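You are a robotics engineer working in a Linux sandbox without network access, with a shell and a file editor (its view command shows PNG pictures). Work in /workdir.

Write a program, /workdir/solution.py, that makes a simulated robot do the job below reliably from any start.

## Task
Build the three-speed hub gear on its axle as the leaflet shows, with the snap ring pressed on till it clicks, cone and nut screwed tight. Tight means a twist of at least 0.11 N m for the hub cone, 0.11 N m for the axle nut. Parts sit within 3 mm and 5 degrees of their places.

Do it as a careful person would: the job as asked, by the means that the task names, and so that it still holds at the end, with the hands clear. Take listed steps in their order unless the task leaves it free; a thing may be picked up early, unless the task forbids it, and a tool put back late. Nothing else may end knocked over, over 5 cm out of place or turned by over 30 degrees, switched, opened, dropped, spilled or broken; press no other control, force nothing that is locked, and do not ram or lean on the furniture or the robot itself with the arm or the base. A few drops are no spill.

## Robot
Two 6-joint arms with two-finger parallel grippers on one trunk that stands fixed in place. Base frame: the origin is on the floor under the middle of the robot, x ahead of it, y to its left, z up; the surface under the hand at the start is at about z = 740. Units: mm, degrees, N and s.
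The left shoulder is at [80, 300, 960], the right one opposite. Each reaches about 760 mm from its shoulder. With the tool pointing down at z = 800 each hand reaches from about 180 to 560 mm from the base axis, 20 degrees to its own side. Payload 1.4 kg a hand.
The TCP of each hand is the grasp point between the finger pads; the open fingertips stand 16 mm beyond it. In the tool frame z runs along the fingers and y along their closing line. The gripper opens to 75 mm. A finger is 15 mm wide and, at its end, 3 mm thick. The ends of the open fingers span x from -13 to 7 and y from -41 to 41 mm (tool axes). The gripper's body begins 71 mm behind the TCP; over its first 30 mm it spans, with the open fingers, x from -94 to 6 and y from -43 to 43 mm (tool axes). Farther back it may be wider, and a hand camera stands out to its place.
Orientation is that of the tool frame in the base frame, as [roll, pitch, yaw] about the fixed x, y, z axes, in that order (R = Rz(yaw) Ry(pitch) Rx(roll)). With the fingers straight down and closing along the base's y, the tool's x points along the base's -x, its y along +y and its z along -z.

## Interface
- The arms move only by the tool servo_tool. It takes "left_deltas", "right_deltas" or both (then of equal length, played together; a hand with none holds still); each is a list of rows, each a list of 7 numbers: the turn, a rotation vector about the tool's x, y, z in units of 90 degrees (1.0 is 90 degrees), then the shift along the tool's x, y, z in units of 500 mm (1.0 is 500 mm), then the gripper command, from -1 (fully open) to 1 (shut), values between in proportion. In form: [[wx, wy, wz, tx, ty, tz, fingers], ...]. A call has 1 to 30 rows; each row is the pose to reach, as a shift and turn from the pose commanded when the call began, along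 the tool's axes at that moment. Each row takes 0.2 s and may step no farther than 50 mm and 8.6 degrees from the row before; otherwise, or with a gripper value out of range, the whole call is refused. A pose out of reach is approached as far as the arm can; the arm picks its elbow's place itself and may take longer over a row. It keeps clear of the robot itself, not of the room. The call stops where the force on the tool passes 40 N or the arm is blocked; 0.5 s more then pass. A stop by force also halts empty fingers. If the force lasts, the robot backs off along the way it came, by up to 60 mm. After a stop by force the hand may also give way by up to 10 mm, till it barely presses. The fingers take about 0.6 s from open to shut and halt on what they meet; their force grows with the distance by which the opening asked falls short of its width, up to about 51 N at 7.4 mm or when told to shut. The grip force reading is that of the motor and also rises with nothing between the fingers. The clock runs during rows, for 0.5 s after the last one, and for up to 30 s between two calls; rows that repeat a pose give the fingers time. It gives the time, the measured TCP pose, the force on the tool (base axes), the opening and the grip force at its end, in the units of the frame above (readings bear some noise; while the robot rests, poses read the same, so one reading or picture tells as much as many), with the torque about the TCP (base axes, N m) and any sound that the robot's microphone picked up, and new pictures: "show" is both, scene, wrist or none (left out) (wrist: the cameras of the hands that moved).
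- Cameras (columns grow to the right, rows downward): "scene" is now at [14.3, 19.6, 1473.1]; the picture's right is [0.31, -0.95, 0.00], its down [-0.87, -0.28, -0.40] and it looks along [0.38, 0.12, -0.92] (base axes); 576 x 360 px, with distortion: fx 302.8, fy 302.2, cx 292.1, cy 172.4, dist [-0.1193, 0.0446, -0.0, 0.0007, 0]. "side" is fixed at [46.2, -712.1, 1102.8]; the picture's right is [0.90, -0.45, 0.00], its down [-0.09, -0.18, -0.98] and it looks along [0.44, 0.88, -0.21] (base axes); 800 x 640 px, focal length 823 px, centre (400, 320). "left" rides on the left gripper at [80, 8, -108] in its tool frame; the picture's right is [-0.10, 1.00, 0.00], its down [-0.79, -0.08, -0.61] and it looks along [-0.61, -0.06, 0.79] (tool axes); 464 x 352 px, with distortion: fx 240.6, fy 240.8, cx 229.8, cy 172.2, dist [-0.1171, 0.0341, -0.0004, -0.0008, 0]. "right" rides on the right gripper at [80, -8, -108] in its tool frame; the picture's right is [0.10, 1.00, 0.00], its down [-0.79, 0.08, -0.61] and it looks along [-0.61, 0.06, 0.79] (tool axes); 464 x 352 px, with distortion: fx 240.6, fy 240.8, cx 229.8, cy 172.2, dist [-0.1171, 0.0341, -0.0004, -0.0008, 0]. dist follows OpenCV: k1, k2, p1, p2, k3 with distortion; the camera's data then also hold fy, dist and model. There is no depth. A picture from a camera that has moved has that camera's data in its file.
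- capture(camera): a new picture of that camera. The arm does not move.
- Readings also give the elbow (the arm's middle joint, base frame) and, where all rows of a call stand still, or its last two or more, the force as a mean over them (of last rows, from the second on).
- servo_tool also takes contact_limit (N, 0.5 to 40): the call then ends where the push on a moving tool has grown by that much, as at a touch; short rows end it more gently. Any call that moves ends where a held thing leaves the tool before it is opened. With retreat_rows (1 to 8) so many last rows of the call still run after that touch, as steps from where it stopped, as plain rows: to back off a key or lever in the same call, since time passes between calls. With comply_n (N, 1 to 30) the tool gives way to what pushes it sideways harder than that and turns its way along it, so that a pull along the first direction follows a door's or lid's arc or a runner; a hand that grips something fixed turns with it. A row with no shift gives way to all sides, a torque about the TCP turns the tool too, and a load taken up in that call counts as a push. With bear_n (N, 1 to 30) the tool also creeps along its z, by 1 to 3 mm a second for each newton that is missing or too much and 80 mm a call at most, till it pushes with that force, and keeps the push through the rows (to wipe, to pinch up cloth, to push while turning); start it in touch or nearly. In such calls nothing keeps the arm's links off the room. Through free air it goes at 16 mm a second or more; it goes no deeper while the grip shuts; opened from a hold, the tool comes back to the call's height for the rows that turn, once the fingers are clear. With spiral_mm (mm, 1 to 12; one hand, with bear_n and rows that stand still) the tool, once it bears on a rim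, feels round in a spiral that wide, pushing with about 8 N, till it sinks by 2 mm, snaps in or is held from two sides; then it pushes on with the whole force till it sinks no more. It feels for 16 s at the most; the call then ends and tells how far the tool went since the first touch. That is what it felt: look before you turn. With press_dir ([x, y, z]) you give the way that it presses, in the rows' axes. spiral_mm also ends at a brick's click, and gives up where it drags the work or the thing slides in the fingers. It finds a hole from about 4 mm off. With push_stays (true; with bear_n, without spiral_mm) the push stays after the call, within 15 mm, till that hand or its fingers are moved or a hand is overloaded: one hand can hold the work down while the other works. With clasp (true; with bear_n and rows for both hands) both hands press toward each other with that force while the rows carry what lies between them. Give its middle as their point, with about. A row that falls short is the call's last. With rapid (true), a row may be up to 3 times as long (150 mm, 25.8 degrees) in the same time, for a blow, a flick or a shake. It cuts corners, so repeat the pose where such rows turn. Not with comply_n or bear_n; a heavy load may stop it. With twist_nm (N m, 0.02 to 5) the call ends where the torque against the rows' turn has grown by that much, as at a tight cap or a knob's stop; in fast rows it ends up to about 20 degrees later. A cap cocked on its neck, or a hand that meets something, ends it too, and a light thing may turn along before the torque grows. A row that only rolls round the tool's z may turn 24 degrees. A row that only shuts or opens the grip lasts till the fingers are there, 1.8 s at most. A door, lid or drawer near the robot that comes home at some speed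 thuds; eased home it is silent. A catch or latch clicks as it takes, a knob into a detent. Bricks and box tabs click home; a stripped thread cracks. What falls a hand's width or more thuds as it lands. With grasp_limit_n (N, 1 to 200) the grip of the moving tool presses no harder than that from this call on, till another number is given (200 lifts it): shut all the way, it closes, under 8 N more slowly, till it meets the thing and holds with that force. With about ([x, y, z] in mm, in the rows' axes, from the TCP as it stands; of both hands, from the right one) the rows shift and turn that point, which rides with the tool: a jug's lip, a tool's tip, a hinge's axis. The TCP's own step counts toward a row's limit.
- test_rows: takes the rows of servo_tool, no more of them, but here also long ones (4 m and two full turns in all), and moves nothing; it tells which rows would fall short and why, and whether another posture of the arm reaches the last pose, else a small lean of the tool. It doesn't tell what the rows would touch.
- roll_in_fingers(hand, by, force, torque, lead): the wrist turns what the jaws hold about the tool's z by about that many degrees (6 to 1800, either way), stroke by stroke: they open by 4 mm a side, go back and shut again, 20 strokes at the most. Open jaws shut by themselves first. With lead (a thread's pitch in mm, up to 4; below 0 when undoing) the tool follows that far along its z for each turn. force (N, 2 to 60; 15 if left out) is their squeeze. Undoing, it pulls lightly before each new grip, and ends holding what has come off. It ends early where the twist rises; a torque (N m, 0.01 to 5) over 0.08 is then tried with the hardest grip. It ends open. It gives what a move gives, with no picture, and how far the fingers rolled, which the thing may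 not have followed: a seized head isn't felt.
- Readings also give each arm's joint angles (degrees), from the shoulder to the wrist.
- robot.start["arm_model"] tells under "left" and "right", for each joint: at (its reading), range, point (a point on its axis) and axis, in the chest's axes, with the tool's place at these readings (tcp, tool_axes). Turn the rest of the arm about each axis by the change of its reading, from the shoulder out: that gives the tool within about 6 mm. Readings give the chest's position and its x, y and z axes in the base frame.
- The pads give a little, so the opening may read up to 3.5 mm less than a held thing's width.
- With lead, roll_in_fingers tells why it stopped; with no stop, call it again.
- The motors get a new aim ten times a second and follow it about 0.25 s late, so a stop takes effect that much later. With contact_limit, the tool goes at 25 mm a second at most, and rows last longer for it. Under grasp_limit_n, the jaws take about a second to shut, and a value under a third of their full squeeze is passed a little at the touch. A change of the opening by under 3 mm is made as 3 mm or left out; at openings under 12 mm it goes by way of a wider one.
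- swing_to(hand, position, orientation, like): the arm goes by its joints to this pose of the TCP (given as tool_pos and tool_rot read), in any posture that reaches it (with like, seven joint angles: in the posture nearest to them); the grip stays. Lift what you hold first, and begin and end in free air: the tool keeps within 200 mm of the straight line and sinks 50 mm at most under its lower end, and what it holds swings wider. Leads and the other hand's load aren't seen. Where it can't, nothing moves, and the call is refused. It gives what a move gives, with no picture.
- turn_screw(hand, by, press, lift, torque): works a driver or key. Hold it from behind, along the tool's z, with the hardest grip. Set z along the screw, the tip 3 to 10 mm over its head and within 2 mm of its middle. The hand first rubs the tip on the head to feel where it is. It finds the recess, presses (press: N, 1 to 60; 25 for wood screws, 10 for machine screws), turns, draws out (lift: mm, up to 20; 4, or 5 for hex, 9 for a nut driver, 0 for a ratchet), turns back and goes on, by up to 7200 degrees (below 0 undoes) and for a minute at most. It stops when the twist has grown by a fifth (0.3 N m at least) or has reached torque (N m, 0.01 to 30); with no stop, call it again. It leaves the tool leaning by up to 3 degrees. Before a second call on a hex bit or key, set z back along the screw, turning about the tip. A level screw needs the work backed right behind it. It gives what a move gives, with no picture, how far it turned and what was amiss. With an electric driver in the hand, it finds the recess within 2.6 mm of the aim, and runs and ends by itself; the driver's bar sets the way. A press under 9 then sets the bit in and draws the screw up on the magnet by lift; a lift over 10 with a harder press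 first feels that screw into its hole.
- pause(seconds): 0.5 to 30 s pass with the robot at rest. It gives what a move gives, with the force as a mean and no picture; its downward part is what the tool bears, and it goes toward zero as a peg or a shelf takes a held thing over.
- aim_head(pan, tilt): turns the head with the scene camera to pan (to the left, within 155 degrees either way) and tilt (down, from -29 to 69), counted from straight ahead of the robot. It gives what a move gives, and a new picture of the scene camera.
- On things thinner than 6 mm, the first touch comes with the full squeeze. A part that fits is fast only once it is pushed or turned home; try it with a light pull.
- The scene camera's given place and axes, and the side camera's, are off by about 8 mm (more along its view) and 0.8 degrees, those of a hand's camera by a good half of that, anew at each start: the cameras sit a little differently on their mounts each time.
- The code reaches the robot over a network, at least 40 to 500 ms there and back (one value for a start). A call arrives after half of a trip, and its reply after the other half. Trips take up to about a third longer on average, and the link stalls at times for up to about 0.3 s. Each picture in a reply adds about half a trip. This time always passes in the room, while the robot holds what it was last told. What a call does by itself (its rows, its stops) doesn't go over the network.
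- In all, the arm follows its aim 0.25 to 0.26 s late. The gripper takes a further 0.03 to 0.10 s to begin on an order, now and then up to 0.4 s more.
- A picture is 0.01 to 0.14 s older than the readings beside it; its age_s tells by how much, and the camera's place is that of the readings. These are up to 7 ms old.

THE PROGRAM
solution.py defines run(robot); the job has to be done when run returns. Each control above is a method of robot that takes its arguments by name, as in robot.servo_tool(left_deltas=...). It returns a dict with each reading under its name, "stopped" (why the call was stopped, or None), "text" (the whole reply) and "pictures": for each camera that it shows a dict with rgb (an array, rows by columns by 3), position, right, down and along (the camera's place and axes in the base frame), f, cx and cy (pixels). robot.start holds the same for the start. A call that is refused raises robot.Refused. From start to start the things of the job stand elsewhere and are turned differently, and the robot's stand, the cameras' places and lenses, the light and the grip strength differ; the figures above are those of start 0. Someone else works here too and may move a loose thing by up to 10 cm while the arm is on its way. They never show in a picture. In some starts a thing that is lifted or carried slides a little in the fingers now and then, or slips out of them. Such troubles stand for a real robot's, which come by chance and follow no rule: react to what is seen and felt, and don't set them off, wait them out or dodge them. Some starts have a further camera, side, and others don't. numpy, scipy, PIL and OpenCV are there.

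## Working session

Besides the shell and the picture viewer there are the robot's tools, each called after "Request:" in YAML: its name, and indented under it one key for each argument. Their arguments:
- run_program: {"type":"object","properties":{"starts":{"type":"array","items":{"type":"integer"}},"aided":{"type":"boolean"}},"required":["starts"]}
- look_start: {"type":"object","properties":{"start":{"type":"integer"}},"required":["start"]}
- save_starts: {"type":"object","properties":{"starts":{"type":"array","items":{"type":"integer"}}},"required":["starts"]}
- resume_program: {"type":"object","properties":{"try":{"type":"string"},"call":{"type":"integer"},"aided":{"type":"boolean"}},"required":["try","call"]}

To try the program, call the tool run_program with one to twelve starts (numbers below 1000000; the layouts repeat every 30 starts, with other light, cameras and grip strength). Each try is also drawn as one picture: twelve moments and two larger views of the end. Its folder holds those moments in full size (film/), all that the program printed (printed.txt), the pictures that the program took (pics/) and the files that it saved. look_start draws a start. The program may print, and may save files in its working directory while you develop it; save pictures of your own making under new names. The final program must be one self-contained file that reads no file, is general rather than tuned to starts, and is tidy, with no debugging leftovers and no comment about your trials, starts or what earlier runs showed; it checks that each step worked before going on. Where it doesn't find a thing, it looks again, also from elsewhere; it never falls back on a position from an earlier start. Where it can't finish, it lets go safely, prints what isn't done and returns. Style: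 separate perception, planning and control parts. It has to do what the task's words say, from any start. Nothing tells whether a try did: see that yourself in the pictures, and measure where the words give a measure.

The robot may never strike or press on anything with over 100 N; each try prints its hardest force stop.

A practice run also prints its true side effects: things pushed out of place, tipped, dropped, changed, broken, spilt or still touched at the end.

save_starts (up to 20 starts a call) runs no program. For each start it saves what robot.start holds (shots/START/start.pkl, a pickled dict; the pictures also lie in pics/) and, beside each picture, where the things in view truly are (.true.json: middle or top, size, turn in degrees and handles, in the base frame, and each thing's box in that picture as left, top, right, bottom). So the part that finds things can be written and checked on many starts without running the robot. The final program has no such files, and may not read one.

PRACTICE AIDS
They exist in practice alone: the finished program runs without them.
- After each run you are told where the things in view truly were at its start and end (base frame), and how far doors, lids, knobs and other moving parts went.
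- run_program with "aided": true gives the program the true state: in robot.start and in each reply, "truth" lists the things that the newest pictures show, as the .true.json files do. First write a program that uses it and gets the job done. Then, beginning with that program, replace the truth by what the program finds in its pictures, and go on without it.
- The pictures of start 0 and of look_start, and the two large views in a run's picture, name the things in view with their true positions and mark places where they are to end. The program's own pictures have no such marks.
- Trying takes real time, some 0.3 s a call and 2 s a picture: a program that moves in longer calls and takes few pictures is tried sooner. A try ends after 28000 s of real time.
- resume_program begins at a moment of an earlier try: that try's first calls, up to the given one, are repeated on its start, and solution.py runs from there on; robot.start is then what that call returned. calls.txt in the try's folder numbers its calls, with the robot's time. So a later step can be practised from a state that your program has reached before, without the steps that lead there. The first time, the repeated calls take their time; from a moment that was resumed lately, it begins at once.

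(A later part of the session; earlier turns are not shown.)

```bash
cd /workdir; cat src/50_planning.py
```

```text
# ---------------------------------------------------------------------------
# Planning: grasps, clear ways and places to watch from
# ---------------------------------------------------------------------------

Grip = collections.namedtuple("Grip", "width tip pitch force")
Grip.__doc__ = "Width between the pads, height of the fingertips on the part, the pitch that suits best, and the squeeze."
GRIPS = {CAGE: Grip(47.2, 10, 47, 45), PIN: Grip(5, 19, 44, 35), PINION: Grip(14.8, 1.5, 36, 45),
         PLATE: Grip(44, 0, 36, 45), CLUTCH: Grip(15, 8, 28, 45), GEAR_RING: Grip(56, 24, 32, 50),
         SPRING: Grip(14, 8, 28, 45), PAWL: Grip(12, 8, 44, 40), BALL_RING: Grip(58, 8, 28, 50),
         DRIVER: Grip(35.2, 17, 28, 45), SPROCKET: Grip(58, -2, 20, 45), SNAP_RING: Grip(43.9, 1, 20, 45),
         RACE: Grip(23.6, 1.2, 24, 35), CONE: Grip(24.8, 4, 20, 45), NUT: Grip(17, 2.5, 20, 45)}
HOVER = 45.0
GAP_AT_AXLE, GRAZING = 0.5, -1.0
STEEP, TIPPING, TIPPED = (20, 10, 30, 0, 40, -10, 48, -20, 55, -30), -34, 47


def grasp(part, azimuth, pitch):
    """The tool pose at which the fingertips pinch a part; one that lies is taken near its top if it is to be stood up."""
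    kind, R = part.kind, leaning(UP, azimuth, pitch)[:3, :3]
    point = part.pose[:3, 3] + UP * max(GRIPS[kind].tip, 0.8 if part.pose[2, 3] < TABLE + 15 else -9)
    if part.lying:
        toward_top = max(kind.height / 10, GRIPS[kind].tip - kind.height / 2)
        point = part.middle + direction(azimuth) * toward_top * (pitch == TIPPING) - UP * min(LYING[kind] + 0.3, 5)
    share, tips = np.clip(0.5 + pitch / 60, 0.1, 0.9), FINGERTIP @ R.T
    return frame(point - np.r_[(share * tips[0] + (1 - share) * tips[1])[:2], tips[:, 2].min()], R)


def grasp_azimuths(part, pitch, anyhow=False):
    """The azimuths from which the fingers close squarely on a part; anyhow adds those at which it turns to suit them."""
    if part.lying:
        step = 180 if part.kind is not PAWL else 360 if pitch == TIPPING else 90
        square = heading(part.pose[:3, 2]) + np.arange(0, 359.9, step)
        return np.add.outer(square, (0, -15, 15, -28, 28) if anyhow else 0).ravel()
    if anyhow and part.kind is PAWL:
        return yaw_of(part.pose) + np.add.outer((0, 180), (90, 80, 100, 0, -18, 18, -35, 35)).ravel()
    teeth = 13 if part.pose[2, 3] < TABLE + 15 else 26
    step, phase = {PAWL: (180, 90), NUT: (60, 0), SPROCKET: (360 / teeth, 7)}.get(part.kind, (12, -yaw_of(part.pose)))
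    azimuths = yaw_of(part.pose) + phase + np.arange(0, 359.9, step)
    return azimuths[np.abs(np.sin(np.radians(azimuths - heading(part.pose[:3, 2])))) * tilt_of(part.pose) < 7]


def twist_in_grip(part, tool):
    """By how many degrees the closing fingers turn a part about the vertical."""
    if part.lying:
        return wrap(azimuth_of(tool) - heading(part.pose[:3, 2]), 90 if part.kind is PAWL else 180)
    return wrap(azimuth_of(tool) - yaw_of(part.pose), 90) if part.kind is PAWL else 0.0


def hold_of(part, tool):
    """A part's pose in the tool frame once the fingers have shut on it."""
    turn = wrap(azimuth_of(tool) - heading(part.pose[:3, 2])) if part.lying and part.kind is PIN else twist_in_grip(part, tool)
    hold = inv(tool) @ turned(part.pose, UP * turn, part.middle)
    return shifted(hold, (0, -apply(hold, UP * part.kind.height / 2)[1], 0))


def width_in(kind, hold):
    """The width of a held part between the pads."""
    return (12, 5, 14)[np.argmax(np.abs(hold[1, :3]))] if kind is PAWL else GRIPS[kind].width


@functools.lru_cache(maxsize=None)
def hand_planes(opening):
    """The bounding planes of the hand's bodies, those of all but the fingers with an allowance."""
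    solids = [planes + (0, 0, 0, -3 * (corners[:, 2].min() < -100)) for planes, corners in hand_shape(opening).solids]
    return np.concatenate(solids), np.cumsum([0] + [len(planes) for planes in solids[:-1]])


class Room:
    """The free space round one hand."""

    def __init__(self, bodies, points=()):
        self.points = np.concatenate([apply(pose, shape.cloud) for shape, pose in bodies] + list(points))
        self.tree = cKDTree(self.points)

    def clearance(self, tool, opening, load=None):
        """About how far (up to 30 mm) the hand, and the load that it holds, keep from everything."""
        planes, starts = hand_planes(round(opening))
        near = self.points[self.tree.query_ball_point(apply(tool, (0, 0, -95)), 165)]
        gap = min(30, apply(tool, np.concatenate(hand_shape(round(opening)).hulls[6:]))[:, 2].min() - TABLE - 3)
        if len(near):
            near = apply(inv(tool), near)
            near = near[(np.abs(near[:, 1]) < 92) & (near[:, 2] < 47)]
            gap = np.maximum.reduceat(near @ planes[:, :3].T + planes[:, 3], starts, axis=1).min(initial=gap)
        if load is not None:
            gap = min(gap, self.tree.query(apply(tool, load), distance_upper_bound=30)[0].min())
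        return gap


def arm_cloud(arm, joints=None):
    """Points on the hand and the forearm, grown a little."""
    frames = arm.chain.frames((arm.posture.joints if joints is None else joints) + arm.body.errors[:6])
    links = [a + np.outer(np.linspace(0, 1, 8), b - a) for a, b in zip(frames[1:4, :3, 3], frames[2:5, :3, 3])]
    around = np.r_[np.eye(3), -np.eye(3)] * 45
    hand = hand_shape(round(arm.opening / 25) * 25).cloud
    outward = (hand - hand.mean(0)) / np.linalg.norm(hand - hand.mean(0), axis=1)[:, None]
    return np.r_[apply(frames[6], hand + 10 * outward), (np.concatenate(links)[:, None] + around).reshape(-1, 3)]


Way = collections.namedtuple("Way", "arm pick place opening anyhow beyond", defaults=(False, 0))
Way.__doc__ = "The tool poses that take a part and set it down; beyond is how far past its middle the fingers pinch it."


class Planner:
    """Chooses how to take a part and how to bring it to its place."""

    def __init__(self, bench, arms):
        self.bench, self.arms = bench, arms

    def room(self, without=(), other=None):
        return Room([(PEDESTAL, np.eye(4))] + self.bench.bodies(without),
                    [self.bench.clutter] + ([] if other is None else [arm_cloud(other)]))

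    @staticmethod
    def reaches(arm, tool, margin=4):
        joints = arm.body.joints(tool)
        return arm.chain.margin(joints) > margin and joints[2] > 2.5 * margin + 5

    def highest(self, arm, tool, rise):
        """The tool pose raised by so much, or as far as the arm reaches."""
        heights = np.linspace(0, rise, math.ceil(rise / 5) + 1)[1:] if rise > 0 else []
        return raised(tool, max(itertools.takewhile(lambda height: self.reaches(arm, raised(tool, height), 2), heights), default=0))

    def leeway(self, arm, room, tool, opening, rise):
        """How far the hand keeps from everything as it comes straight down to the pose from so high above it."""
        least = 30 if all(self.reaches(arm, raised(tool, height)) for height in (0, rise)) else -30
        for height in 0, 8, 18, 30, rise:
            if least > -2:
                least = min(least, room.clearance(raised(tool, height), opening) - 0.04 * height)
        return least

    @staticmethod
    def strain(arm, tool):
        """A cost for poses at which the arm is nearly stretched."""
        return 0.5 * max(0, 45 - arm.body.joints(tool)[2])

    @staticmethod
    def askew(arm, tool):
        """By how many degrees the hand points away from straight out."""
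        return wrap(azimuth_of(tool) - heading(tool[:3, 3] - arm.chain.base))

    def picks(self, part, pitches, anyhow=False):
        """All grasps on a part that an arm reaches, each with its cost."""
        for arm, pitch in itertools.product(self.arms, pitches):
            for tool in (grasp(part, azimuth, pitch) for azimuth in grasp_azimuths(part, pitch, anyhow)):
                if abs(self.askew(arm, tool)) < (105 if anyhow else 75) and self.reaches(arm, tool):
                    yield (abs(pitch - pitches[0]) + 0.12 * abs(self.askew(arm, tool)) + abs(twist_in_grip(part, tool))
                           + 0.3 * self.strain(arm, tool)), arm, tool

    def placings(self, arm, site, hold):
        """The tool poses that seat a held part, each with its cost, the handiest first."""
        found = []
        for yaw in np.arange(0, 359.9, site.step.period or 8):
            seat = site.seat(yaw)
            tool = seat @ inv(hold)
            askew, aside = abs(self.askew(arm, tool)), site.step.eccentric * abs(wrap(azimuth_of(tool) - heading(self.bench.axle - seat[:3, 3])))
            if askew < 46 and aside < 21:
                found.append((0.2 * askew + 0.3 * aside + self.strain(arm, raised(tool, 20)), tool))
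        return sorted(found, key=lambda one: one[0])

    def seats(self, arm, room, step, tool, gap=GAP_AT_AXLE):
        """Whether the hand can bring the part of a step down to the tool pose."""
        rise = max(step.entries) - step.height + (35 if step.eccentric else 10)
        return self.leeway(arm, room, tool, loose_for(step.kind), rise) > gap

    def placing(self, arm, room, site, hold, gaps=(GAP_AT_AXLE, GRAZING)):
        tools = [tool for _, tool in self.placings(arm, site, hold)]
        return next((tool for gap in gaps for tool in tools if self.seats(arm, room, site.step, tool, gap)), None)

    def presented(self, arm, site):
        """The site as it will be once its carrier is turned to face the arm."""
        if not site.step.eccentric:
            return site
        axle, carrier = self.bench.axle, site.carrier
        turn = heading(arm.chain.base - axle) - heading(site.seat()[:3, 3] - axle)
        return site._replace(carrier=Part(carrier.kind, turned(carrier.pose, UP * turn, axle)))

    def way(self, part, site, without=()):
        """The handiest grasp that takes the part from where it is to the site; a pin, which does not stand, even if it lies."""
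        if part.lying and part.kind is not PIN or self.bench.may_lean(part):
            return None
        root = site.movable[:1] * site.step.eccentric
        room, options = self.room([part, *without, *(self.bench.riders(root[0]) if root else ())]), []
        for cost, arm, pick in self.picks(part, [TIPPING] if part.lying else pitches_for(part.kind)):
            options += [(cost + more, arm, pick, place) for more, place in self.placings(arm, self.presented(arm, site), hold_of(part, pick))[:1]]
        for _, arm, pick, place in sorted(options, key=lambda option: option[0]):
            if self.leeway(arm, room, pick, wide_for(part.kind), HOVER) > 5 and self.seats(arm, room, site.step, place):
                return Way(arm, pick, place, wide_for(part.kind))
        return None

    def set_downs(self, arm, part, hold, pitch):
        """The tool poses of a pitch that put a held part on a bare spot, the handiest first, and its poses there."""
        room, axle, bare = self.room([part]), self.bench.axle, self.bench.bare
        gaps = room.tree.query(np.c_[bare, np.full(len(bare), TABLE + 8)])[0] - part.kind.radius
        reaches = np.array([np.linalg.norm(bare - one.chain.base[:2], axis=1) for one in self.arms])
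        costs = np.abs(reaches.min(0) - 420) + 0.4 * np.linalg.norm(bare - axle[:2], axis=1) - 3 * np.minimum(gaps, 60)
        spots = bare[[i for i in np.argsort(costs) if gaps[i] > 28]]
        while len(spots):
            spot, spots = spots[0], spots[np.linalg.norm(spots - spots[0], axis=1) > 50]
            for askew in 0, -30, 30, -60, 60, -90, 90:
                tool = leaning((0, 0, 0), heading(spot - arm.chain.base[:2]) + askew, pitch)
                corners = apply(tool @ hold, np.concatenate(part.kind.shape.hulls))
                tool = shifted(tool, np.r_[spot - corners.mean(0)[:2], TABLE - corners[:, 2].min()])
                if self.leeway(arm, room, tool, wide_for(part.kind), HOVER) > 3:
                    yield tool, Part(part.kind, settled(part.kind, tool @ hold))

    def safe_picks(self, part, pitches, room, arms=None):
        """The grasps on a part that keep clear of everything else; those with little room to spare come last."""
        tight, wide = [], wide_for(part.kind)
        variants = [(wide, 0), (wide - 6, 0)] + [(wide - 6, beyond) for beyond in (3, -3, 5.5, -5.5) if part.kind is PAWL]
        for _, arm, square in sorted(self.picks(part, pitches, anyhow=True), key=lambda option: option[0]):
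            for opening, beyond in variants * (arm in (arms or self.arms)):
                way = Way(arm, shifted(square, direction(azimuth_of(square)) * beyond), None, opening, True, beyond)
                leeway = self.leeway(arm, room, way.pick, opening, HOVER)
                if leeway > 5 and not beyond:
                    yield way
                    break
                if leeway > GRAZING:
                    tight.append((min(leeway, 5) + opening / 4 - abs(beyond) / 4, way))
                if leeway < -8:
                    break
        yield from (way for _, way in sorted(tight, key=lambda option: -option[0]))

    def detour(self, part, site=None):
        """A way to a bare spot, if possible one from which the part can go on to the site or be stood up."""
        def ready(moved):
            if moved.lying and (moved.kind is not PIN or site is None):
                return any(abs(twist_in_grip(moved, way.pick)) < 1 for way in self.safe_picks(moved, [TIPPING], room))
            if site is None:
                return any(itertools.islice(self.safe_picks(moved, STEEP[:1], self.later_room(part)), 1))
            return self.way(moved, site, [part])

        room, fallback = self.room([part]), None
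        for pitches in ([TIPPING], STEEP)[not part.lying or part.kind is PIN:]:
            ways = [way for arm in self.arms for way in itertools.islice(self.safe_picks(part, pitches, room, [arm]), 1)]
            for way in sorted(ways, key=lambda way: -min(6, self.leeway(way.arm, room, way.pick, way.opening, HOVER)) + abs(pitch_of(way.pick) - pitches[0]) / 20):
                pitch = pitch_of(way.pick) if pitches is STEEP else TIPPED
                for place, moved in itertools.islice(self.set_downs(way.arm, part, hold_of(part, way.pick), pitch), 50):
                    if ready(moved):
                        return way._replace(place=place)
                    fallback = fallback or way._replace(place=place)
        if fallback is None:
            raise Setback(f"there is no way to take the {part.kind.name}")
        return fallback

    def later_room(self, part):
        """The room round a part as it will be when its turn has come."""
        earlier = list(itertools.takewhile(lambda step: step.kind is not part.kind, LEAFLET))
        stack = [(step.kind.shape, upright((*self.bench.axle[:2], TABLE + step.height))) for step in earlier]
        gone = [one for one in self.bench.loose + self.bench.on_tray if any(step.kind is one.kind for step in earlier)]
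        return Room([(PEDESTAL, np.eye(4))] + self.bench.bodies([part, *gone]) + stack, [self.bench.clutter])

    def endangered(self):
        """A loose part that can be taken now, but hardly once the stack has grown."""
        def leeway(part, room):
            way = next(self.safe_picks(part, STEEP, room), None)
            return -9 if way is None else self.leeway(way.arm, room, way.pick, way.opening, HOVER)

        near = (part for part in self.bench.loose if norm((part.middle - self.bench.axle)[:2]) < 170)
        return next((part for part in near if leeway(part, self.later_room(part)) < min(4, leeway(part, self.room([part])) - 2)), None)

    def by_nearness(self):
        return sorted(self.arms, key=lambda arm: norm((arm.chain.base - self.bench.axle)[:2]))

    def on_axle(self, part, azimuth, pitch):
        """The tool pose that holds a part squarely on the axle."""
        return grasp(Part(part.kind, upright((*self.bench.axle[:2], part.pose[2, 3]))), azimuth, pitch)

    def stroke(self, arms, part, widest, spans):
        """An arm, a pitch and the bearings between which it can turn a part on the axle, by the first of the spans that fits."""
        room = self.room([part])

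        @functools.lru_cache(maxsize=None)
        def ends(arm, pitch):
            def free(azimuth):
                return self.leeway(arm, room, self.on_axle(part, azimuth, pitch), wide_for(part.kind), 30) > GAP_AT_AXLE

            ahead = heading(self.bench.axle - arm.chain.base)
            return [[np.nan, *itertools.takewhile(free, ahead + side * np.arange(0, widest + 1, 5))][-1] for side in (-1, 1)]

        for span, arm, pitch in itertools.product(spans, arms, pitches_for(part.kind)):
            low, high = ends(arm, pitch)
            if high - low >= span - 1:
                return arm, pitch, low, high
        raise Setback(f"no hand can turn the {part.kind.name}")

    def vantage(self, arm, joints):
        """The swivel (in joint readings) to a place beside a hovering hand, from where its camera gains depth."""
        room = self.room(other=arm.other)
        step = np.eye(6)[0] * np.degrees(10 / norm((arm.body.tool_at(joints)[:3, 3] - arm.chain.base)[:2]))

        def free(side):
            steps = (joints + side * k * step for k in range(1, 10))
            return len(list(itertools.takewhile(lambda q: room.clearance(arm.body.tool_at(q), 60) > 8, steps)))

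        near = np.sign(arm.aim[0] - joints[0])
        side = max((near, -near), key=free)
        return side * free(side) * step

    def lifted(self, arm, joints):
        """Joint readings for a pose high above this one, drawn in as far as need be."""
        tool = arm.body.tool_at(joints)
        inward = -direction(heading(tool[:3, 3] - arm.chain.base))
        for back, steeper in sorted(itertools.product(range(-120, 241, 30), range(-30, 31, 10)), key=lambda x: abs(x[0]) + 3 * abs(x[1])):
            high = shifted(turned(tool, np.cross(UP, inward) * steeper, tool[:3, 3]), inward * back + UP * max(0, TABLE + 225 - tool[2, 3]))
            if self.reaches(arm, high):
                return arm.body.joints(high)
        return joints

    def route(self, arm, goal, load=None):
        """Joint readings through which the arm swings to the goal clear of everything."""
        room, start = self.room([arm.load], arm.other), arm.aim

        def gap(joints):
            return room.clearance(arm.body.tool_at(joints), arm.opening, load)

        def worst(stops):
            """The least gap on the way; near the ends, where the hand has to be close to things, gaps count for more."""
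            least = 20
            for a, b in zip(stops, stops[1:]):
                for q in np.linspace(a, b, math.ceil(np.abs(b - a).max() / 1.5) + 2)[1:-1]:
                    due = min(20, *(free + 0.5 * np.abs(q - end).max() for end, free in ends))
                    least = min(least, gap(q) + 20 - due)
                    if least < 10:
                        return least
            return least

        ends = [(start, gap(start) - 3), (goal, gap(goal) - 3)]
        up, over = self.lifted(arm, start), self.lifted(arm, goal)
        back = [np.r_[q[0], arm.rest[1:]] for q in (start, goal)]
        best = 10, None
        for vias in [], [up], [over], [up, over], [up, *back, over], [*back, over], [up, *back], back:
            best = max(best, (worst([start, *vias, goal]), [*vias, goal]), key=lambda one: one[0])
            if best[0] >= 20:
                break
        if best[1] is None:
            raise Setback(f"the {arm.side} arm has no clear way")
        return best[1]

    def close_ups(self, arm):
        """Tool poses like those of the work, from which a hand sees the fixture or the tray."""
        room, fixture, tray = self.room(), self.bench.axle + 120 * UP, apply(self.bench.tray, (-30, 20, 95))
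        for target, short, pitch, askew in ((tray, 40, 24, 0), (tray, 40, 44, 0), (fixture, 80, 45, -35), (fixture, 80, 25, -35),
                                            (fixture, 80, 25, 0), (fixture, 80, 45, 0), (fixture, 80, 45, 35), (fixture, 80, 25, 35)):
            azimuth = heading(target - arm.chain.base) + askew * -arm.sign
            tools = (leaning(target - direction(azimuth) * (short + back) + UP * rise, azimuth, pitch) for rise in (0, 30) for back in (0, 30, 60))
            yield from itertools.islice((tool for tool in tools if self.reaches(arm, tool, 8) and room.clearance(tool, arm.WIDE) > 25), 1)

    def lookout(self, arm, tools, points):
        """Joint readings from which the idle arm sees the points well while the other hand works at the tool poses."""
        busy = [arm_cloud(arm.other, arm.other.body.joints(tool)) for tool in tools]
        room, target, options = Room([(PEDESTAL, np.eye(4))] + self.bench.bodies(), [self.bench.clutter] + busy), np.mean(points, 0), []
        ahead, working = heading(target - arm.chain.base), azimuth_of(tools[-1])
        for distance, swing, aside, down in itertools.product((190, 210, 230, 255, 285, 330, 420), range(-60, 61, 15), (-30, 0, 30), (22, 32)):
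            across = abs(math.sin(math.radians(ahead + swing - working)))
            tool = leaning(target, ahead + swing + aside, 52.3 - down + (8 if aside else 20))
            eye = target - distance * (direction(ahead + swing) * math.cos(math.radians(down)) - UP * math.sin(math.radians(down)))
            options.append((min(across, 0.9) / (distance + 60) * (1 + abs(aside) / 200 + down / 400), shifted(tool, eye - (tool @ arm.body.mount)[:3, 3])))
        for _, tool in sorted(options, key=lambda option: -option[0]):
            if self.reaches(arm, tool) and room.clearance(tool, 0) > 20:
                eye = (tool @ arm.body.mount)[:3, 3]
                if not hand_shape(0, False).hides(apply(inv(tool), points), apply(inv(tool), eye), 3).any():
                    return arm.body.joints(tool)
        raise Setback("there is no place to watch from")


def pitches_for(kind):
    best = GRIPS[kind].pitch
    return [best + change for change in (0, 3, -3, 6, -6, 10, -10, 14, 18, 22) if best + change <= 52]


def loose_for(kind):
    """The opening that lets a part go."""
    return max(13, GRIPS[kind].width + 7)


def wide_for(kind):
    """The opening with which the fingers come down round a part."""
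    return min(Arm.WIDE, GRIPS[kind].width + 16)
```

```bash
cd /workdir; sed -n 282,292p runs/060_start86/log.txt | cut -c1-220; echo; grep -n "c15[0-9]\|c16[0-9]\|c1[0-4][0-9]\b" runs/060_start32/log.txt | head -20| cut -c1-200; echo; awk '/built18/{f=1} f' runs/060_start32/log.txt | cut -c1-200 | head -70
```

```text
   c834 detour pawl right -20.0 -94.4 [397.7  50.3 757.4] -89.7 28
[87 c845] locate pawl 0.57 [ 34.8 -23.7   6.7] tilt [57.1 -4.7] yaw 85.3 [0.4  0.57]
   c845 closing in [ 6.1 -8.5 44.7]
[88 c849] locate pawl 0.51 [ 34.4 -23.    4.9] tilt [57.1 -4.5] yaw 85.6 [0.51]
   c849 closing in [ 0.9  0.1 17.5]
[89 c852] locate pawl 0.42 [ 33.1 -23.6   5.8] tilt [57.2 -3.7] yaw 86.5 [0.42]
   c852 closing in [-2.   0.5  5.6]
[90 c855] locate pawl 0.36 [ 32.7 -23.7   6.2] tilt [57.2 -2.5] yaw 87.7 [0.36]
   c855 SETBACK the pawl is not where it was
checkpoint setback855 call 855 t 838
   c938 stock pawl 0.2 [ 489.9 -140.6  742.5] True 90.0

1:   c138 stock planet cage 0.6 [403.1  36.  749. ] False 0.0
2:   c138 stock hub cone 0.6 [498.1  31.7 746.8] False 0.0
3:   c138 stock clutch spring 0.6 [563.9 -90.4 748.6] False 0.0
4:   c138 stock gear ring 0.6 [300.1 -37.1 760. ] False 0.0
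5:   c138 stock sprocket driver 0.5 [316.3  74.  753. ] False 0.0
6:   c138 stock ball ring 0.5 [410.7 166.3 750. ] False 0.0
7:   c138 stock axle nut 0.5 [567.2 321.  744.3] False 0.0
8:   c138 stock planet pinion 0.5 [ 302.5 -163.5  745. ] False 0.0
9:   c138 stock planet pinion 0.4 [593.2 103.8 745. ] False 0.0
10:   c138 stock planet pinion 0.4 [338.7 299.9 745. ] False 0.0
11:   c138 stock sliding clutch 0.3 [428.3 241.5 749.5] False 67.5
12:   c138 stock pawl 0.3 [ 286.7 -249.8  747. ] False 157.5
13:   c138 stock pawl 0.2 [520.1 -58.9 747. ] False 67.5
15:   c138 way planet cage left 47.0 1.6 1.7
16:[1 c147] locate planet cage 0.75 [-13.8 101.1  -0.7] tilt [-0.2  0.5] yaw 14.2 [0.75]
17:   c147 closing in [-2.   0.3 44.1]
18:[2 c151] locate planet cage 0.8 [-13.4 101.2  -0.2] tilt [-0.4  0.5] yaw 34.2 [0.8]
19:   c151 closing in [-0.5  0.2 14.7]
20:[3 c154] locate planet cage 0.78 [-13.4 101.   -0.2] tilt [-0.5  0.5] yaw 34.3 [0.78]
21:   c154 closing in [-0.9  1.5 -0.2]

checkpoint built18 call 1339 t 1228
   c1339 way hub cone left 23.0 -4.5 1.6
[143 c1350] locate hub cone 0.82 [79.9 99.7  0.7] tilt [-0.  -0.1] yaw 0.0 [0.82]
   c1350 closing in [ 5.5 -1.6 45.1]
[144 c1354] locate hub cone 0.83 [79.6 98.5  0.3] tilt [-0.1 -0. ] yaw 0.0 [0.83]
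   c1354 closing in [-0.3  2.1 16.7]
[145 c1357] locate hub cone 0.84 [79.7 98.4  0.1] tilt [-0.1  0. ] yaw 0.0 [0.84]
   c1357 closing in [0.4 0.7 0.6]
   c1358 gripped 22.3 24.8
  SHORT 1359 stopped stopped in row 5 (left hand): the held thing left the tool; the commanded pose is now the measured one
   c1359 SETBACK the left arm stopped: stopped in row 5 (left hand): the held thing left the tool; the commanded pose is now the measured one
checkpoint setback1359 call 1359 t 1243
   c1443 stock hub cone 0.4 [464.1  29.6 746.9] False 0.0
checkpoint recovered1443 call 1443 t 1299
   c1443 way hub cone right 20.0 -15.3 -1.2
[146 c1452] locate hub cone 0.56 [45.3 94.6 -0.9] tilt [0.2 0. ] yaw -0.0 [0.56]
   c1452 closing in [ 0.9 -1.3 41.5]
[147 c1457] locate hub cone 0.59 [45.9 93.9 -1.7] tilt [0.4 0.1] yaw 0.0 [0.59]
   c1457 closing in [-0.3  1.9 16.3]
[148 c1460] locate hub cone 0.56 [45.1 93.8 -1.7] tilt [0.7 0.2] yaw 0.2 [0.56]
   c1460 closing in [0.1 1.5 0.1]
   c1461 gripped 23.7 24.8
[149 c1472] gauge hub cone 0.51 [  1.7   1.7 157.2] tilt [3.6 2.7] yaw 8.1 | [0.63 0.72 0.51] 0.69 [ 4.9 -0.1 21.8]
   c1472 hold [ 4.9 -0.1 21.8] [ 5.2  0.  21.2]
checkpoint over19 call 1472 t 1324
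   c1473 lined [-0.6  0.3 -0.4]
   c1474 ENTER hub cone 146.7 [-0.9  0.3 -1.8] [0.5, 1.2, 9.1]
[150 c1477] gauge hub cone 0.52 [  0.1   0.2 143.6] tilt [0.6 0.4] yaw 8.1 | [0.69 0.73 0.52] 0.78 [ 5.4 -0.2 22. ]
   c1480 SEAT hub cone [ 2.1  1.6 -1.4] [0.1, -0.2, 3.4]
   c1483 screw right 20 -31.8 98.2
[151 c1497] gauge hub cone 0.22 [  0.8  -0.8 125.7] tilt [ 0.3 -0.6] yaw 8.9 | [0.68 0.63 0.22] 0.9 
   c1497 SETBACK the parts at the axle do not look as they should
checkpoint setback1497 call 1497 t 1350
checkpoint recovered1498 call 1498 t 1350
[152 c1511] revisit hub cone 0.37 [  0.3   0.4 122.4] tilt [0.1 0.2] yaw 8.1 [0.37 0.31 0.26]
   c1511 SETBACK the hub cone is not on the axle
checkpoint setback1511 call 1511 t 1361
   c1596 stock hub cone 0.2 [ 330.8 -507.6  746.9] False 0.0
checkpoint recovered1596 call 1596 t 1418
   c1596 way hub cone right 20.0 1.5 2.8
[153 c1605] locate hub cone 0.23 [ -95.9 -432.8    4.3] tilt [-0.  0.] yaw 0.0 [0.23]
   c1605 SETBACK the hub cone is not where it was
checkpoint setback1605 call 1605 t 1424
   c1688 stock hub cone 0.1 [ 332.3 -506.6  746.8] False 0.0
checkpoint recovered1688 call 1688 t 1477
   c1688 way hub cone right 20.0 1.2 2.8
[154 c1697] locate hub cone 0.19 [ -93.  -434.4   -0.1] tilt [0. 0.] yaw 0.0 [0.19]
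   c1697 SETBACK the hub cone is not where it was
checkpoint setback1697 call 1697 t 1483
   c1780 stock hub cone 0.1 [ 431.6 -539.7  746.8] False 0.0
checkpoint recovered1780 call 1780 t 1530
   c1780 way hub cone right 20.0 8.9 -1.2
[155 c1789] locate hub cone 0.15 [  18.2 -470.3   -0.6] tilt [-0. -0.] yaw -0.0 [0.15]
   c1789 SETBACK the hub cone is not where it was
checkpoint setback1789 call 1789 t 1535
   c1872 stock hub cone 0.1 [ 431.6 -539.7  746.8] False 0.0
checkpoint recovered1872 call 1872 t 1579
   c1872 way hub cone right 20.0 -3.2 2.8
[156 c1881] locate hub cone 0.17 [  13.  -487.2   -2.7] tilt [-0.   0.1] yaw -0.0 [0.17]
   c1881 SETBACK the hub cone is not where it was
checkpoint setback1881 call 1881 t 1585
   c1964 stock hub cone 0.1 [ 431.6 -539.7  746.8] False 0.0
checkpoint recovered1964 call 1964 t 1627
   c1964 way hub cone right 20.0 -3.2 2.8
[157 c1973] locate hub cone 0.19 [  12.6 -484.7   -1.8] tilt [-0.1  0. ] yaw 0.0 [0.19]
   c1973 SETBACK the hub cone is not where it was
checkpoint setback1973 call 1973 t 1632
   c1976 FAILED
   c1976 rss 503 cpu 170.8
```

```bash
cd /workdir; cat src/60_arm.py; cat dev/sn.py
```

```text
# ---------------------------------------------------------------------------
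# Control: one arm
# ---------------------------------------------------------------------------

class Setback(Exception):
    """A step did not go as planned; it may be tried again."""


def camera_pose(picture):
    axes = np.array([picture["right"], picture["down"], picture["along"]], float).T
    return frame(picture["position"], Rotation.from_matrix(axes).as_matrix())


class Arm:
    """Moves one hand to true poses, making up for the friction and the softness of its joints."""

    LOST_MOTION = np.array([0.03, 0.26, 0.02, 0.58, 0.45, 0.5]) + BACKLASH
    STIFFNESS = np.radians([250, 250, 300, 10, 10, 10])
    WIDE = 75.0

    def __init__(self, robot, side):
        self.robot, self.side = robot, side
        self.sign = 1 if side == "left" else -1
        self.chain = Chain(robot.start["arm_model"][side], np.array(robot.start["chest position"]))
        self.reply = robot.start
        self.commanded = self.reading
        self.body = Body(self.chain, inv(self.reading) @ camera_pose(robot.start["pictures"][side]))
        self.aim, self.lead, self.trim = self.chain.joints(self.reading), np.zeros(6), np.zeros(6)
        self.play = np.zeros(6)
        self.asked_opening, self.heard = self.WIDE, ""
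        self.other = self.load = self.hold = None
        self.rest = self.outlook(-20, 300, 975, 0)

    @property
    def reading(self):
        R = Rotation.from_euler("xyz", self.reply[self.side + "_tool_rot"], degrees=True).as_matrix()
        return frame(self.reply[self.side + "_tool_pos"], R)

    @property
    def posture(self):
        return Posture(self.chain.joints(self.reading), self.play)

    @property
    def tool(self):
        return self.body.tool(self.posture)

    @property
    def opening(self):
        return self.reply[self.side + "_opening"]

    @property
    def gripping(self):
        return self.asked_opening == 0 and self.opening > 1.5

    @property
    def clicked(self):
        return "snap" in self.heard or "click" in self.heard

    @property
    def stance(self):
        return Stance(self.body, self.posture, self.opening)

    def outlook(self, inward, reach, height, pitch, twisted=0):
        """Joint readings for a pose given by its bearing toward the other arm and its distance from the shoulder."""
        position = np.r_[self.chain.base[:2] + direction(-self.sign * inward)[:2] * reach, height]
        return self.chain.joints(leaning(position, -self.sign * (inward + twisted), pitch))

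    def _take(self, reply):
        before = self.posture.joints
        self.reply = self.other.reply = reply
        self.heard += str(reply.get("heard", ""))
        self.play = np.clip(self.play + (self.posture.joints - before) / BACKLASH, -1, 1)
        return reply

    def look(self, still=False):
        if not still:
            self._take(self.robot.pause(seconds=0.5))
        picture = self.robot.capture(camera=self.side)["pictures"][self.side]
        return HandView(picture, self.stance, self.other.stance)

    def reset(self, joints):
        """Swings to the joint readings through free air, which also makes the commanded pose known."""
        goal = self.chain.tool(joints)
        angles = Rotation.from_matrix(goal[:3, :3]).as_euler("xyz", degrees=True)
        try:
            self._take(self.robot.swing_to(hand=self.side, position=goal[:3, 3].tolist(), orientation=angles.tolist()))
        except self.robot.Refused:
            return
        self.commanded, self.aim, self.lead = goal, joints, np.zeros(6)
        self._check()

    def _check(self):
        """Raises a setback if the last move did not run to its end."""
        if self.reply["stopped"] or any(key.startswith(self.side + " hand") for key in self.reply):
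            self.commanded = self.reading
            self.aim, self.lead, self.trim = self.chain.joints(self.reading), np.zeros(6), np.zeros(6)
            raise Setback(f"the {self.side} arm stopped: {self.reply['stopped'] or 'out of reach'}")

    def _send(self, commands, **options):
        """Plays joint commands as rows."""
        poses = [self.commanded]
        for goal in map(self.chain.tool, commands):
            step = untwist(inv(poses[-1]) @ goal)
            n, start = math.ceil(max(norm(step[:3]) / 45, norm(step[3:]) / 8, 1)), poses[-1]
            poses += [between(start, goal, (k + 1) / n) for k in range(n)]
        fingers = 1 - 2 * self.asked_opening / self.WIDE
        for first in range(1, len(poses), 30):
            chunk = poses[first:first + 30]
            steps = [untwist(inv(self.commanded) @ pose) for pose in chunk]
            rows = [[*(step[3:] / 90).tolist(), *(step[:3] / 500).tolist(), fingers] for step in steps]
            try:
                self._take(self.robot.servo_tool(**{self.side + "_deltas": rows}, show="none", **options))
            except self.robot.Refused as refusal:
                raise Setback(f"a move of the {self.side} arm was refused: {refusal}") from refusal
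            self.commanded = chunk[-1]
            self._check()

    def follow(self, path, push=0.0, **options):
        """Runs through joint readings, one a row, and pushes down with so many newtons on the way."""
        commands, run = [], np.zeros(6)
        for joints, force in zip(path, np.broadcast_to(push, len(path))):
            step = joints + self.trim - self.aim
            self.lead = np.clip(self.lead + 8 * step, -self.LOST_MOTION, self.LOST_MOTION)
            self.aim, run = joints + self.trim, np.where(step * run < 0, step, run + step)
            commands.append(self.aim + self.lead + self.chain.torques(joints, -force * UP) / self.STIFFNESS)
        self._send(commands, **options)
        self.play = np.where(np.abs(run) > 0.8, np.sign(run), self.play)

    def swing(self, *stops):
        """Moves by the joints through the stops, easing in and out."""
        stops = np.array([self.aim - self.trim, *stops])
        self.trim = self.trim * (self.load is not None) * (0, 0, 0, 1, 0, 0)
        way = np.r_[0, np.cumsum(np.abs(np.diff(stops, axis=0)).max(1) + 1e-6)]
        parts = eased(math.ceil(way[-1] / 5) + 2) * way[-1]
        self.follow(np.array([np.interp(parts, way, joint) for joint in stops.T]).T)

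    @property
    def goal(self):
        """The true pose that the tool was last sent to."""
        return self.body.tool_at(self.aim - self.trim)

    def trace(self, poses, push=0.0, **options):
        """Runs through true tool poses, one a row."""
        path = [self.body.joints(pose) for pose in poses]
        if path[-1][2] < 6 or self.chain.margin(path[-1]) < 0:
            raise Setback(f"the {self.side} arm does not reach")
        self.follow(path, push, **options)

    def glide(self, goal, speed=60.0, **options):
        """Moves the tool along a straight line, at so many millimetres a second."""
        start = self.goal
        step = untwist(inv(start) @ goal)
        n = math.ceil(max(norm(step[:3]) / (0.2 * speed), norm(step[3:]) / 4)) + 1
        self.trace([between(start, goal, part) for part in eased(n)], **options)

    def learn(self, share=0.7):
        """Takes a share of what the joints fall short of their aim in free air into the trim."""
        change = share * (self.aim - self.trim - self.body.joints(self.tool))
        self.trim = np.clip(self.trim + change, -4, 4)

    def settle(self, goal, within=1.0, tries=2, speed=60.0):
        """Glides to a pose in free air and trims the joints till the readings agree."""
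        self.glide(goal, speed)
        for _ in range(tries):
            if norm(apply(self.tool, FINGERTIP[0]) - apply(goal, FINGERTIP[0])) < within:
                break
            self.learn()
            self.trace([goal] * 2)

    def grip(self, opening, **options):
        self.asked_opening = float(np.clip(opening, 0, self.WIDE))
        self._send([self.chain.joints(self.commanded)] * 3, **options)


def eased(n):
    parts = np.arange(1, n + 1) / n
    return parts - 0.7 * np.sin(2 * np.pi * parts) / (2 * np.pi)


# show notes: sn.py rundir n n n ... [s=scale] [w=size] [c=cols] [raw]
from dv import *
o=dict(s='3',w='400',c='4');A=[a for a in sys.argv[2:] if a.isdigit()];o.update(a.split('=') for a in sys.argv[2:] if '=' in a)
ims=[];d=sys.argv[1] if '/' in sys.argv[1] else '../runs/'+sys.argv[1]
for n in map(int,A):
    tag,kind,pose,views,bodies=undump(f'{d}/n{n:03d}.pkl');c=apply(pose,UP*kind.height/2)
    for v in views[-2:] if 'last' not in sys.argv else views[-1:]:
        near=[b for b in bodies if norm((b[1][:3,3]-c)[:2])<45]
        m=draw(v,[] if 'raw' in sys.argv else [(kind.shape,pose)]+near,float(o['s']),c,(int(o['w']),)*2);
        if 'nov' in sys.argv and getattr(v,'novelty',None) is not None:
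            ims.append(m);v.rgb=np.uint8(np.dstack([v.novelty]*3)*200);m=draw(v,[(kind.shape,pose)],float(o['s']),c,(int(o['w']),)*2)
        cv2.putText(m,str(n),(3,14),0,.5,(255,255,0));ims.append(m)
mont(ims,int(o['c']),'../pics/a.png')
```

```bash
cd /workdir/dev; rm -f ../pics/a.png; OMP_NUM_THREADS=1 python sn.py 060_start32 145 148 149 151 152 s=5 w=360 c=4 raw; sed -n 21,30p ../runs/060_start32/log.txt | cut -c1-200; cat ../src/34_parts.py ../src/36_leaflet.py
```

```text
   c154 closing in [-0.9  1.5 -0.2]
   c155 gripped 46.1 47.2
  SHORT 156 stopped stopped in row 5 (left hand): the held thing left the tool; the commanded pose is now the measured one
   c156 SETBACK the left arm stopped: stopped in row 5 (left hand): the held thing left the tool; the commanded pose is now the measured one
checkpoint setback156 call 156 t 136
   c240 stock planet cage 0.3 [399.8  40.1 749. ] False 0.0
checkpoint recovered240 call 240 t 201
   c240 way planet cage left 47.0 1.4 1.7
[4 c249] locate planet cage 0.76 [-17.2 104.8  -0.5] tilt [-0.3  0.5] yaw 15.3 [0.76]
   c249 closing in [-2.2  0.8 44. ]
def tube(radius, height, bore, spacing=1.0):
    return Shape(spacing).cylinder(radius, 0, height).circle(bore, height)


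PIN_HOLES = ngon(16.05, 3)
PAWL_SLOTS = ngon(17.7, 2, 90)
SNAP_BORE = 18


def cage_shape():
    shape = Shape().cylinder(28, 0, 5).cylinder(23.6, 5, 18).circle(9.1, 18)
    for hole in PIN_HOLES:
        shape.circle(2.7, 18, hole)
    return shape


def plate_shape():
    shape = tube(22, 5, 5.35, 1.5)
    for hole in PIN_HOLES:
        shape.circle(2.8, 5, hole)
    return shape


def gear_ring_shape():
    shape = Shape().cylinder(28, 0, 33.8).cylinder(24, 33.8, 40).circle(10.9, 40)
    for slot in PAWL_SLOTS:
        shape.outline(rectangle(13.2, 6.1, slot), 40)
    return shape


def sprocket_shape():
    tooth = np.array([(22.9, -3.4), (29.3, -1.7), (29.3, 1.7), (22.9, 3.4)])
    teeth = np.concatenate([tooth @ rot(UP * (7 + k * 360 / 13))[:2, :2].T for k in range(13)])
    shape = Shape(1.5).outline(teeth, 4.05).circle(18, 5)
    return shape.cylinder(22, 0, 5, rims=(False, False), flanks=False).cylinder(29.3, 1, 4, rims=(False, False), flanks=False)


def pawl_shape():
    half = np.array([(3.35, -2.5), (6, -0.45), (6, 2.5)])
    return Shape(1).prism(np.r_[half, -half], 0, 14)


def ball_ring_shape():
    return Shape().cylinder(29, 0, 19).cylinder(27.7, 19, 20, rims=(False, False), flanks=False).circle(14.9, 20)


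def driver_shape():
    return (Shape().cylinder(13.8, 0, 9.7).cylinder(21.5, 9.7, 13.3).cylinder(17.55, 13.3, 26, rims=(True, False))
            .circle(17.55, 27.5).circle(12.4, 27.5))


def cone_shape():
    return Shape(1).cylinder(10.1, 0, 2.2, rims=(True, False)).cylinder(12.3, 2.2, 13.7).circle(4.5, 13.7)


Marks = collections.namedtuple("Marks", "rings width phase period")
Marks.__doc__ = "Holes, grooves or lugs: circles (radius and height) that run through them, and their width, bearing and spacing in degrees."
LUGS = Marks([(16.6, 4), (17.1, 4)], 10, 0, 120)
BRASS, DARK, SILVER, BLUE = "brass", "dark", "silver", "blue"


class Kind:
    """A kind of part: its shape, the turn after which it looks the same (0 if round), and its colour."""

    def __init__(self, name, shape, period, colour, marks=None):
        self.name, self.shape, self.period, self.colour, self.marks = name, shape, period, colour, marks
        corners = np.concatenate(shape.hulls)
        self.height, self.radius = corners[:, 2].max(), np.hypot(*corners[:, :2].T).max()
        self.flat = bool(self.height < 6)
        self.shows_at = self.height * (0.85 if colour == SILVER else 0.5)


AXLE = Kind("axle", FIXTURE, 180, SILVER)
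CAGE = Kind("planet cage", cage_shape(), 120, BRASS, Marks([(radius, 18) for radius in (15, 16, 17)], 18, 0, 120))
PIN = Kind("pinion pin", Shape(1).cylinder(2.5, 0.5, 27.3, rims=(True, False)).circle(1.8, 28).circle(1.8, 0), 0, SILVER)
PINION = Kind("planet pinion", tube(8, 10, 2.7), 0, DARK)
PLATE = Kind("cage plate", plate_shape(), 120, BRASS, Marks([(radius, 5) for radius in (15, 16, 17)], 18, 0, 120))
CLUTCH = Kind("sliding clutch", tube(8, 19, 5.05).prism(rectangle(24, 6), 0, 4).prism(rectangle(6, 24), 0, 4), 90, DARK)
GEAR_RING = Kind("gear ring", gear_ring_shape(), 180, SILVER, Marks([(radius, 40) for radius in (16.7, 17.7, 18.7)], 42, 90, 180))
SPRING = Kind("clutch spring", Shape(1).cylinder(6.7, 0.7, 17.3), 0, BLUE)
PAWL = Kind("pawl", pawl_shape(), 180, DARK)
BALL_RING = Kind("ball ring", ball_ring_shape(), 0, DARK)
DRIVER = Kind("sprocket driver", driver_shape(), 120, SILVER, Marks([(17.3, height) for height in (15.5, 18, 20.5, 23, 25)], 14, 0, 120))
SPROCKET = Kind("sprocket", sprocket_shape(), 360 / 13, DARK)
SNAP_RING = Kind("snap ring", Shape().cylinder(21.95, 0.5, 4.5).circle(SNAP_BORE, 4.5), 0, BLUE)
RACE = Kind("ball race", Shape(1).cylinder(11.8, 0.5, 4).circle(5.6, 4), 0, BRASS)
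CONE = Kind("hub cone", cone_shape(), 0, DARK)
NUT = Kind("axle nut", Shape(1).prism(ngon(9.85, 6), 0, 8.6).circle(5.2, 8.6), 60, SILVER)

PARTS_LIST = collections.Counter({CAGE: 1, PIN: 3, PINION: 3, PLATE: 1, CLUTCH: 1, GEAR_RING: 1, SPRING: 1, PAWL: 2,
                                  BALL_RING: 1, DRIVER: 1, SPROCKET: 1, SNAP_RING: 1, RACE: 1, CONE: 1, NUT: 1})
LYING = {PAWL: 2.5, SPRING: 7.0, PIN: 2.5, PINION: 7.8}
ON_TRAY = [(PIN, upright((-62, 95, 10))), (PIN, upright((-62, 55, 10))), (PIN, upright((-62, 15, 10))),
           (PLATE, upright((-5, 80.2, 20), 40)), (SPROCKET, upright((15.2, -5.2, 20), 10)),
           (SNAP_RING, upright((45.2, -88.5, 20))), (RACE, upright((-17.3, -85.8, 20)))]
TRAY = Shape(2.5).prism(rectangle(164, 240.4), 0, 10).prism(rectangle(28, 230.6, (-62, 0)), 10, 16)
for (kind, pose), radius in zip(ON_TRAY[3:], (11, 20, 19, 8)):
    TRAY.cylinder(radius, 10, 20, pose[:2, 3], rims=(False, False), flanks=False)
TRAY_FITTINGS = Shape().cylinder(6, 10, 22, (55, 80)).solid(box((-66, -58), (-88, -24), (15, 16)))


def loaded_tray(contents=ON_TRAY, spacing=2.5):
    """The tray with the parts that it holds."""
    shape = Shape(spacing).join(TRAY, np.eye(4))
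    for kind, pose in contents:
        shape.join(kind.shape, pose)
    return shape


# ---------------------------------------------------------------------------
# The leaflet
# ---------------------------------------------------------------------------

AXLE_TOP = 146.7


class Step(collections.namedtuple("Step", "kind carrier height entries offsets period drop", defaults=([(0, 0)], 0, 0))):
    """A part, the part that locates it, its foot's height when it is let go, the heights at which it enters a fit,
    its places on the locating part, the turns by which it fits there (0 if any), and how much deeper it ends."""

    @property
    def eccentric(self):
        return self.kind in (PIN, PINION, PAWL)


LEAFLET = [Step(CAGE, AXLE, 41.4, (AXLE_TOP, 69.6)),
           Step(PIN, CAGE, 49.6, (59.4,), PIN_HOLES),
           Step(PINION, PIN, 59.4, (77.6,)),
           Step(PLATE, CAGE, 69.4, (AXLE_TOP, 77.6), period=120),
           Step(CLUTCH, AXLE, 74.4, (AXLE_TOP,)),
           Step(GEAR_RING, CAGE, 47.4, (77.6, 69.4)),
           Step(SPRING, AXLE, 93.4, (AXLE_TOP,)),
           Step(PAWL, GEAR_RING, 81.4, (87.4,), PAWL_SLOTS, 180),
           Step(BALL_RING, GEAR_RING, 82, (95.4,)),
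           Step(DRIVER, BALL_RING, 91.8, (AXLE_TOP, 102)),
           Step(SPROCKET, DRIVER, 105.8, (117.8,), period=120),
           Step(SNAP_RING, DRIVER, 112.3, (119.5,), drop=1.3),
           Step(RACE, DRIVER, 121.5, (AXLE_TOP,), drop=5),
           Step(CONE, AXLE, 126.5, (AXLE_TOP,), drop=4),
           Step(NUT, AXLE, 142.3, (AXLE_TOP,), drop=6)]


class Site(collections.namedtuple("Site", "step carrier offset")):
    """One place of a step."""

    def seat(self, yaw=0.0, height=None):
        """The part's pose there, turned as near to yaw as it fits, or the same at another height."""
        if self.step.period:
            yaw += wrap(yaw_of(self.carrier.pose) - yaw, self.step.period)
        top = apply(self.carrier.pose, (*self.offset, self.carrier.kind.height))
        return upright((*top[:2], TABLE + (self.step.height if height is None else height)), yaw)

    @property
    def movable(self):
        """The parts that locate the place and may have shifted on the axle, outermost first."""
        return [part for part in (self.carrier, *self.carrier.carriers) if part.kind is not AXLE][::-1]
```

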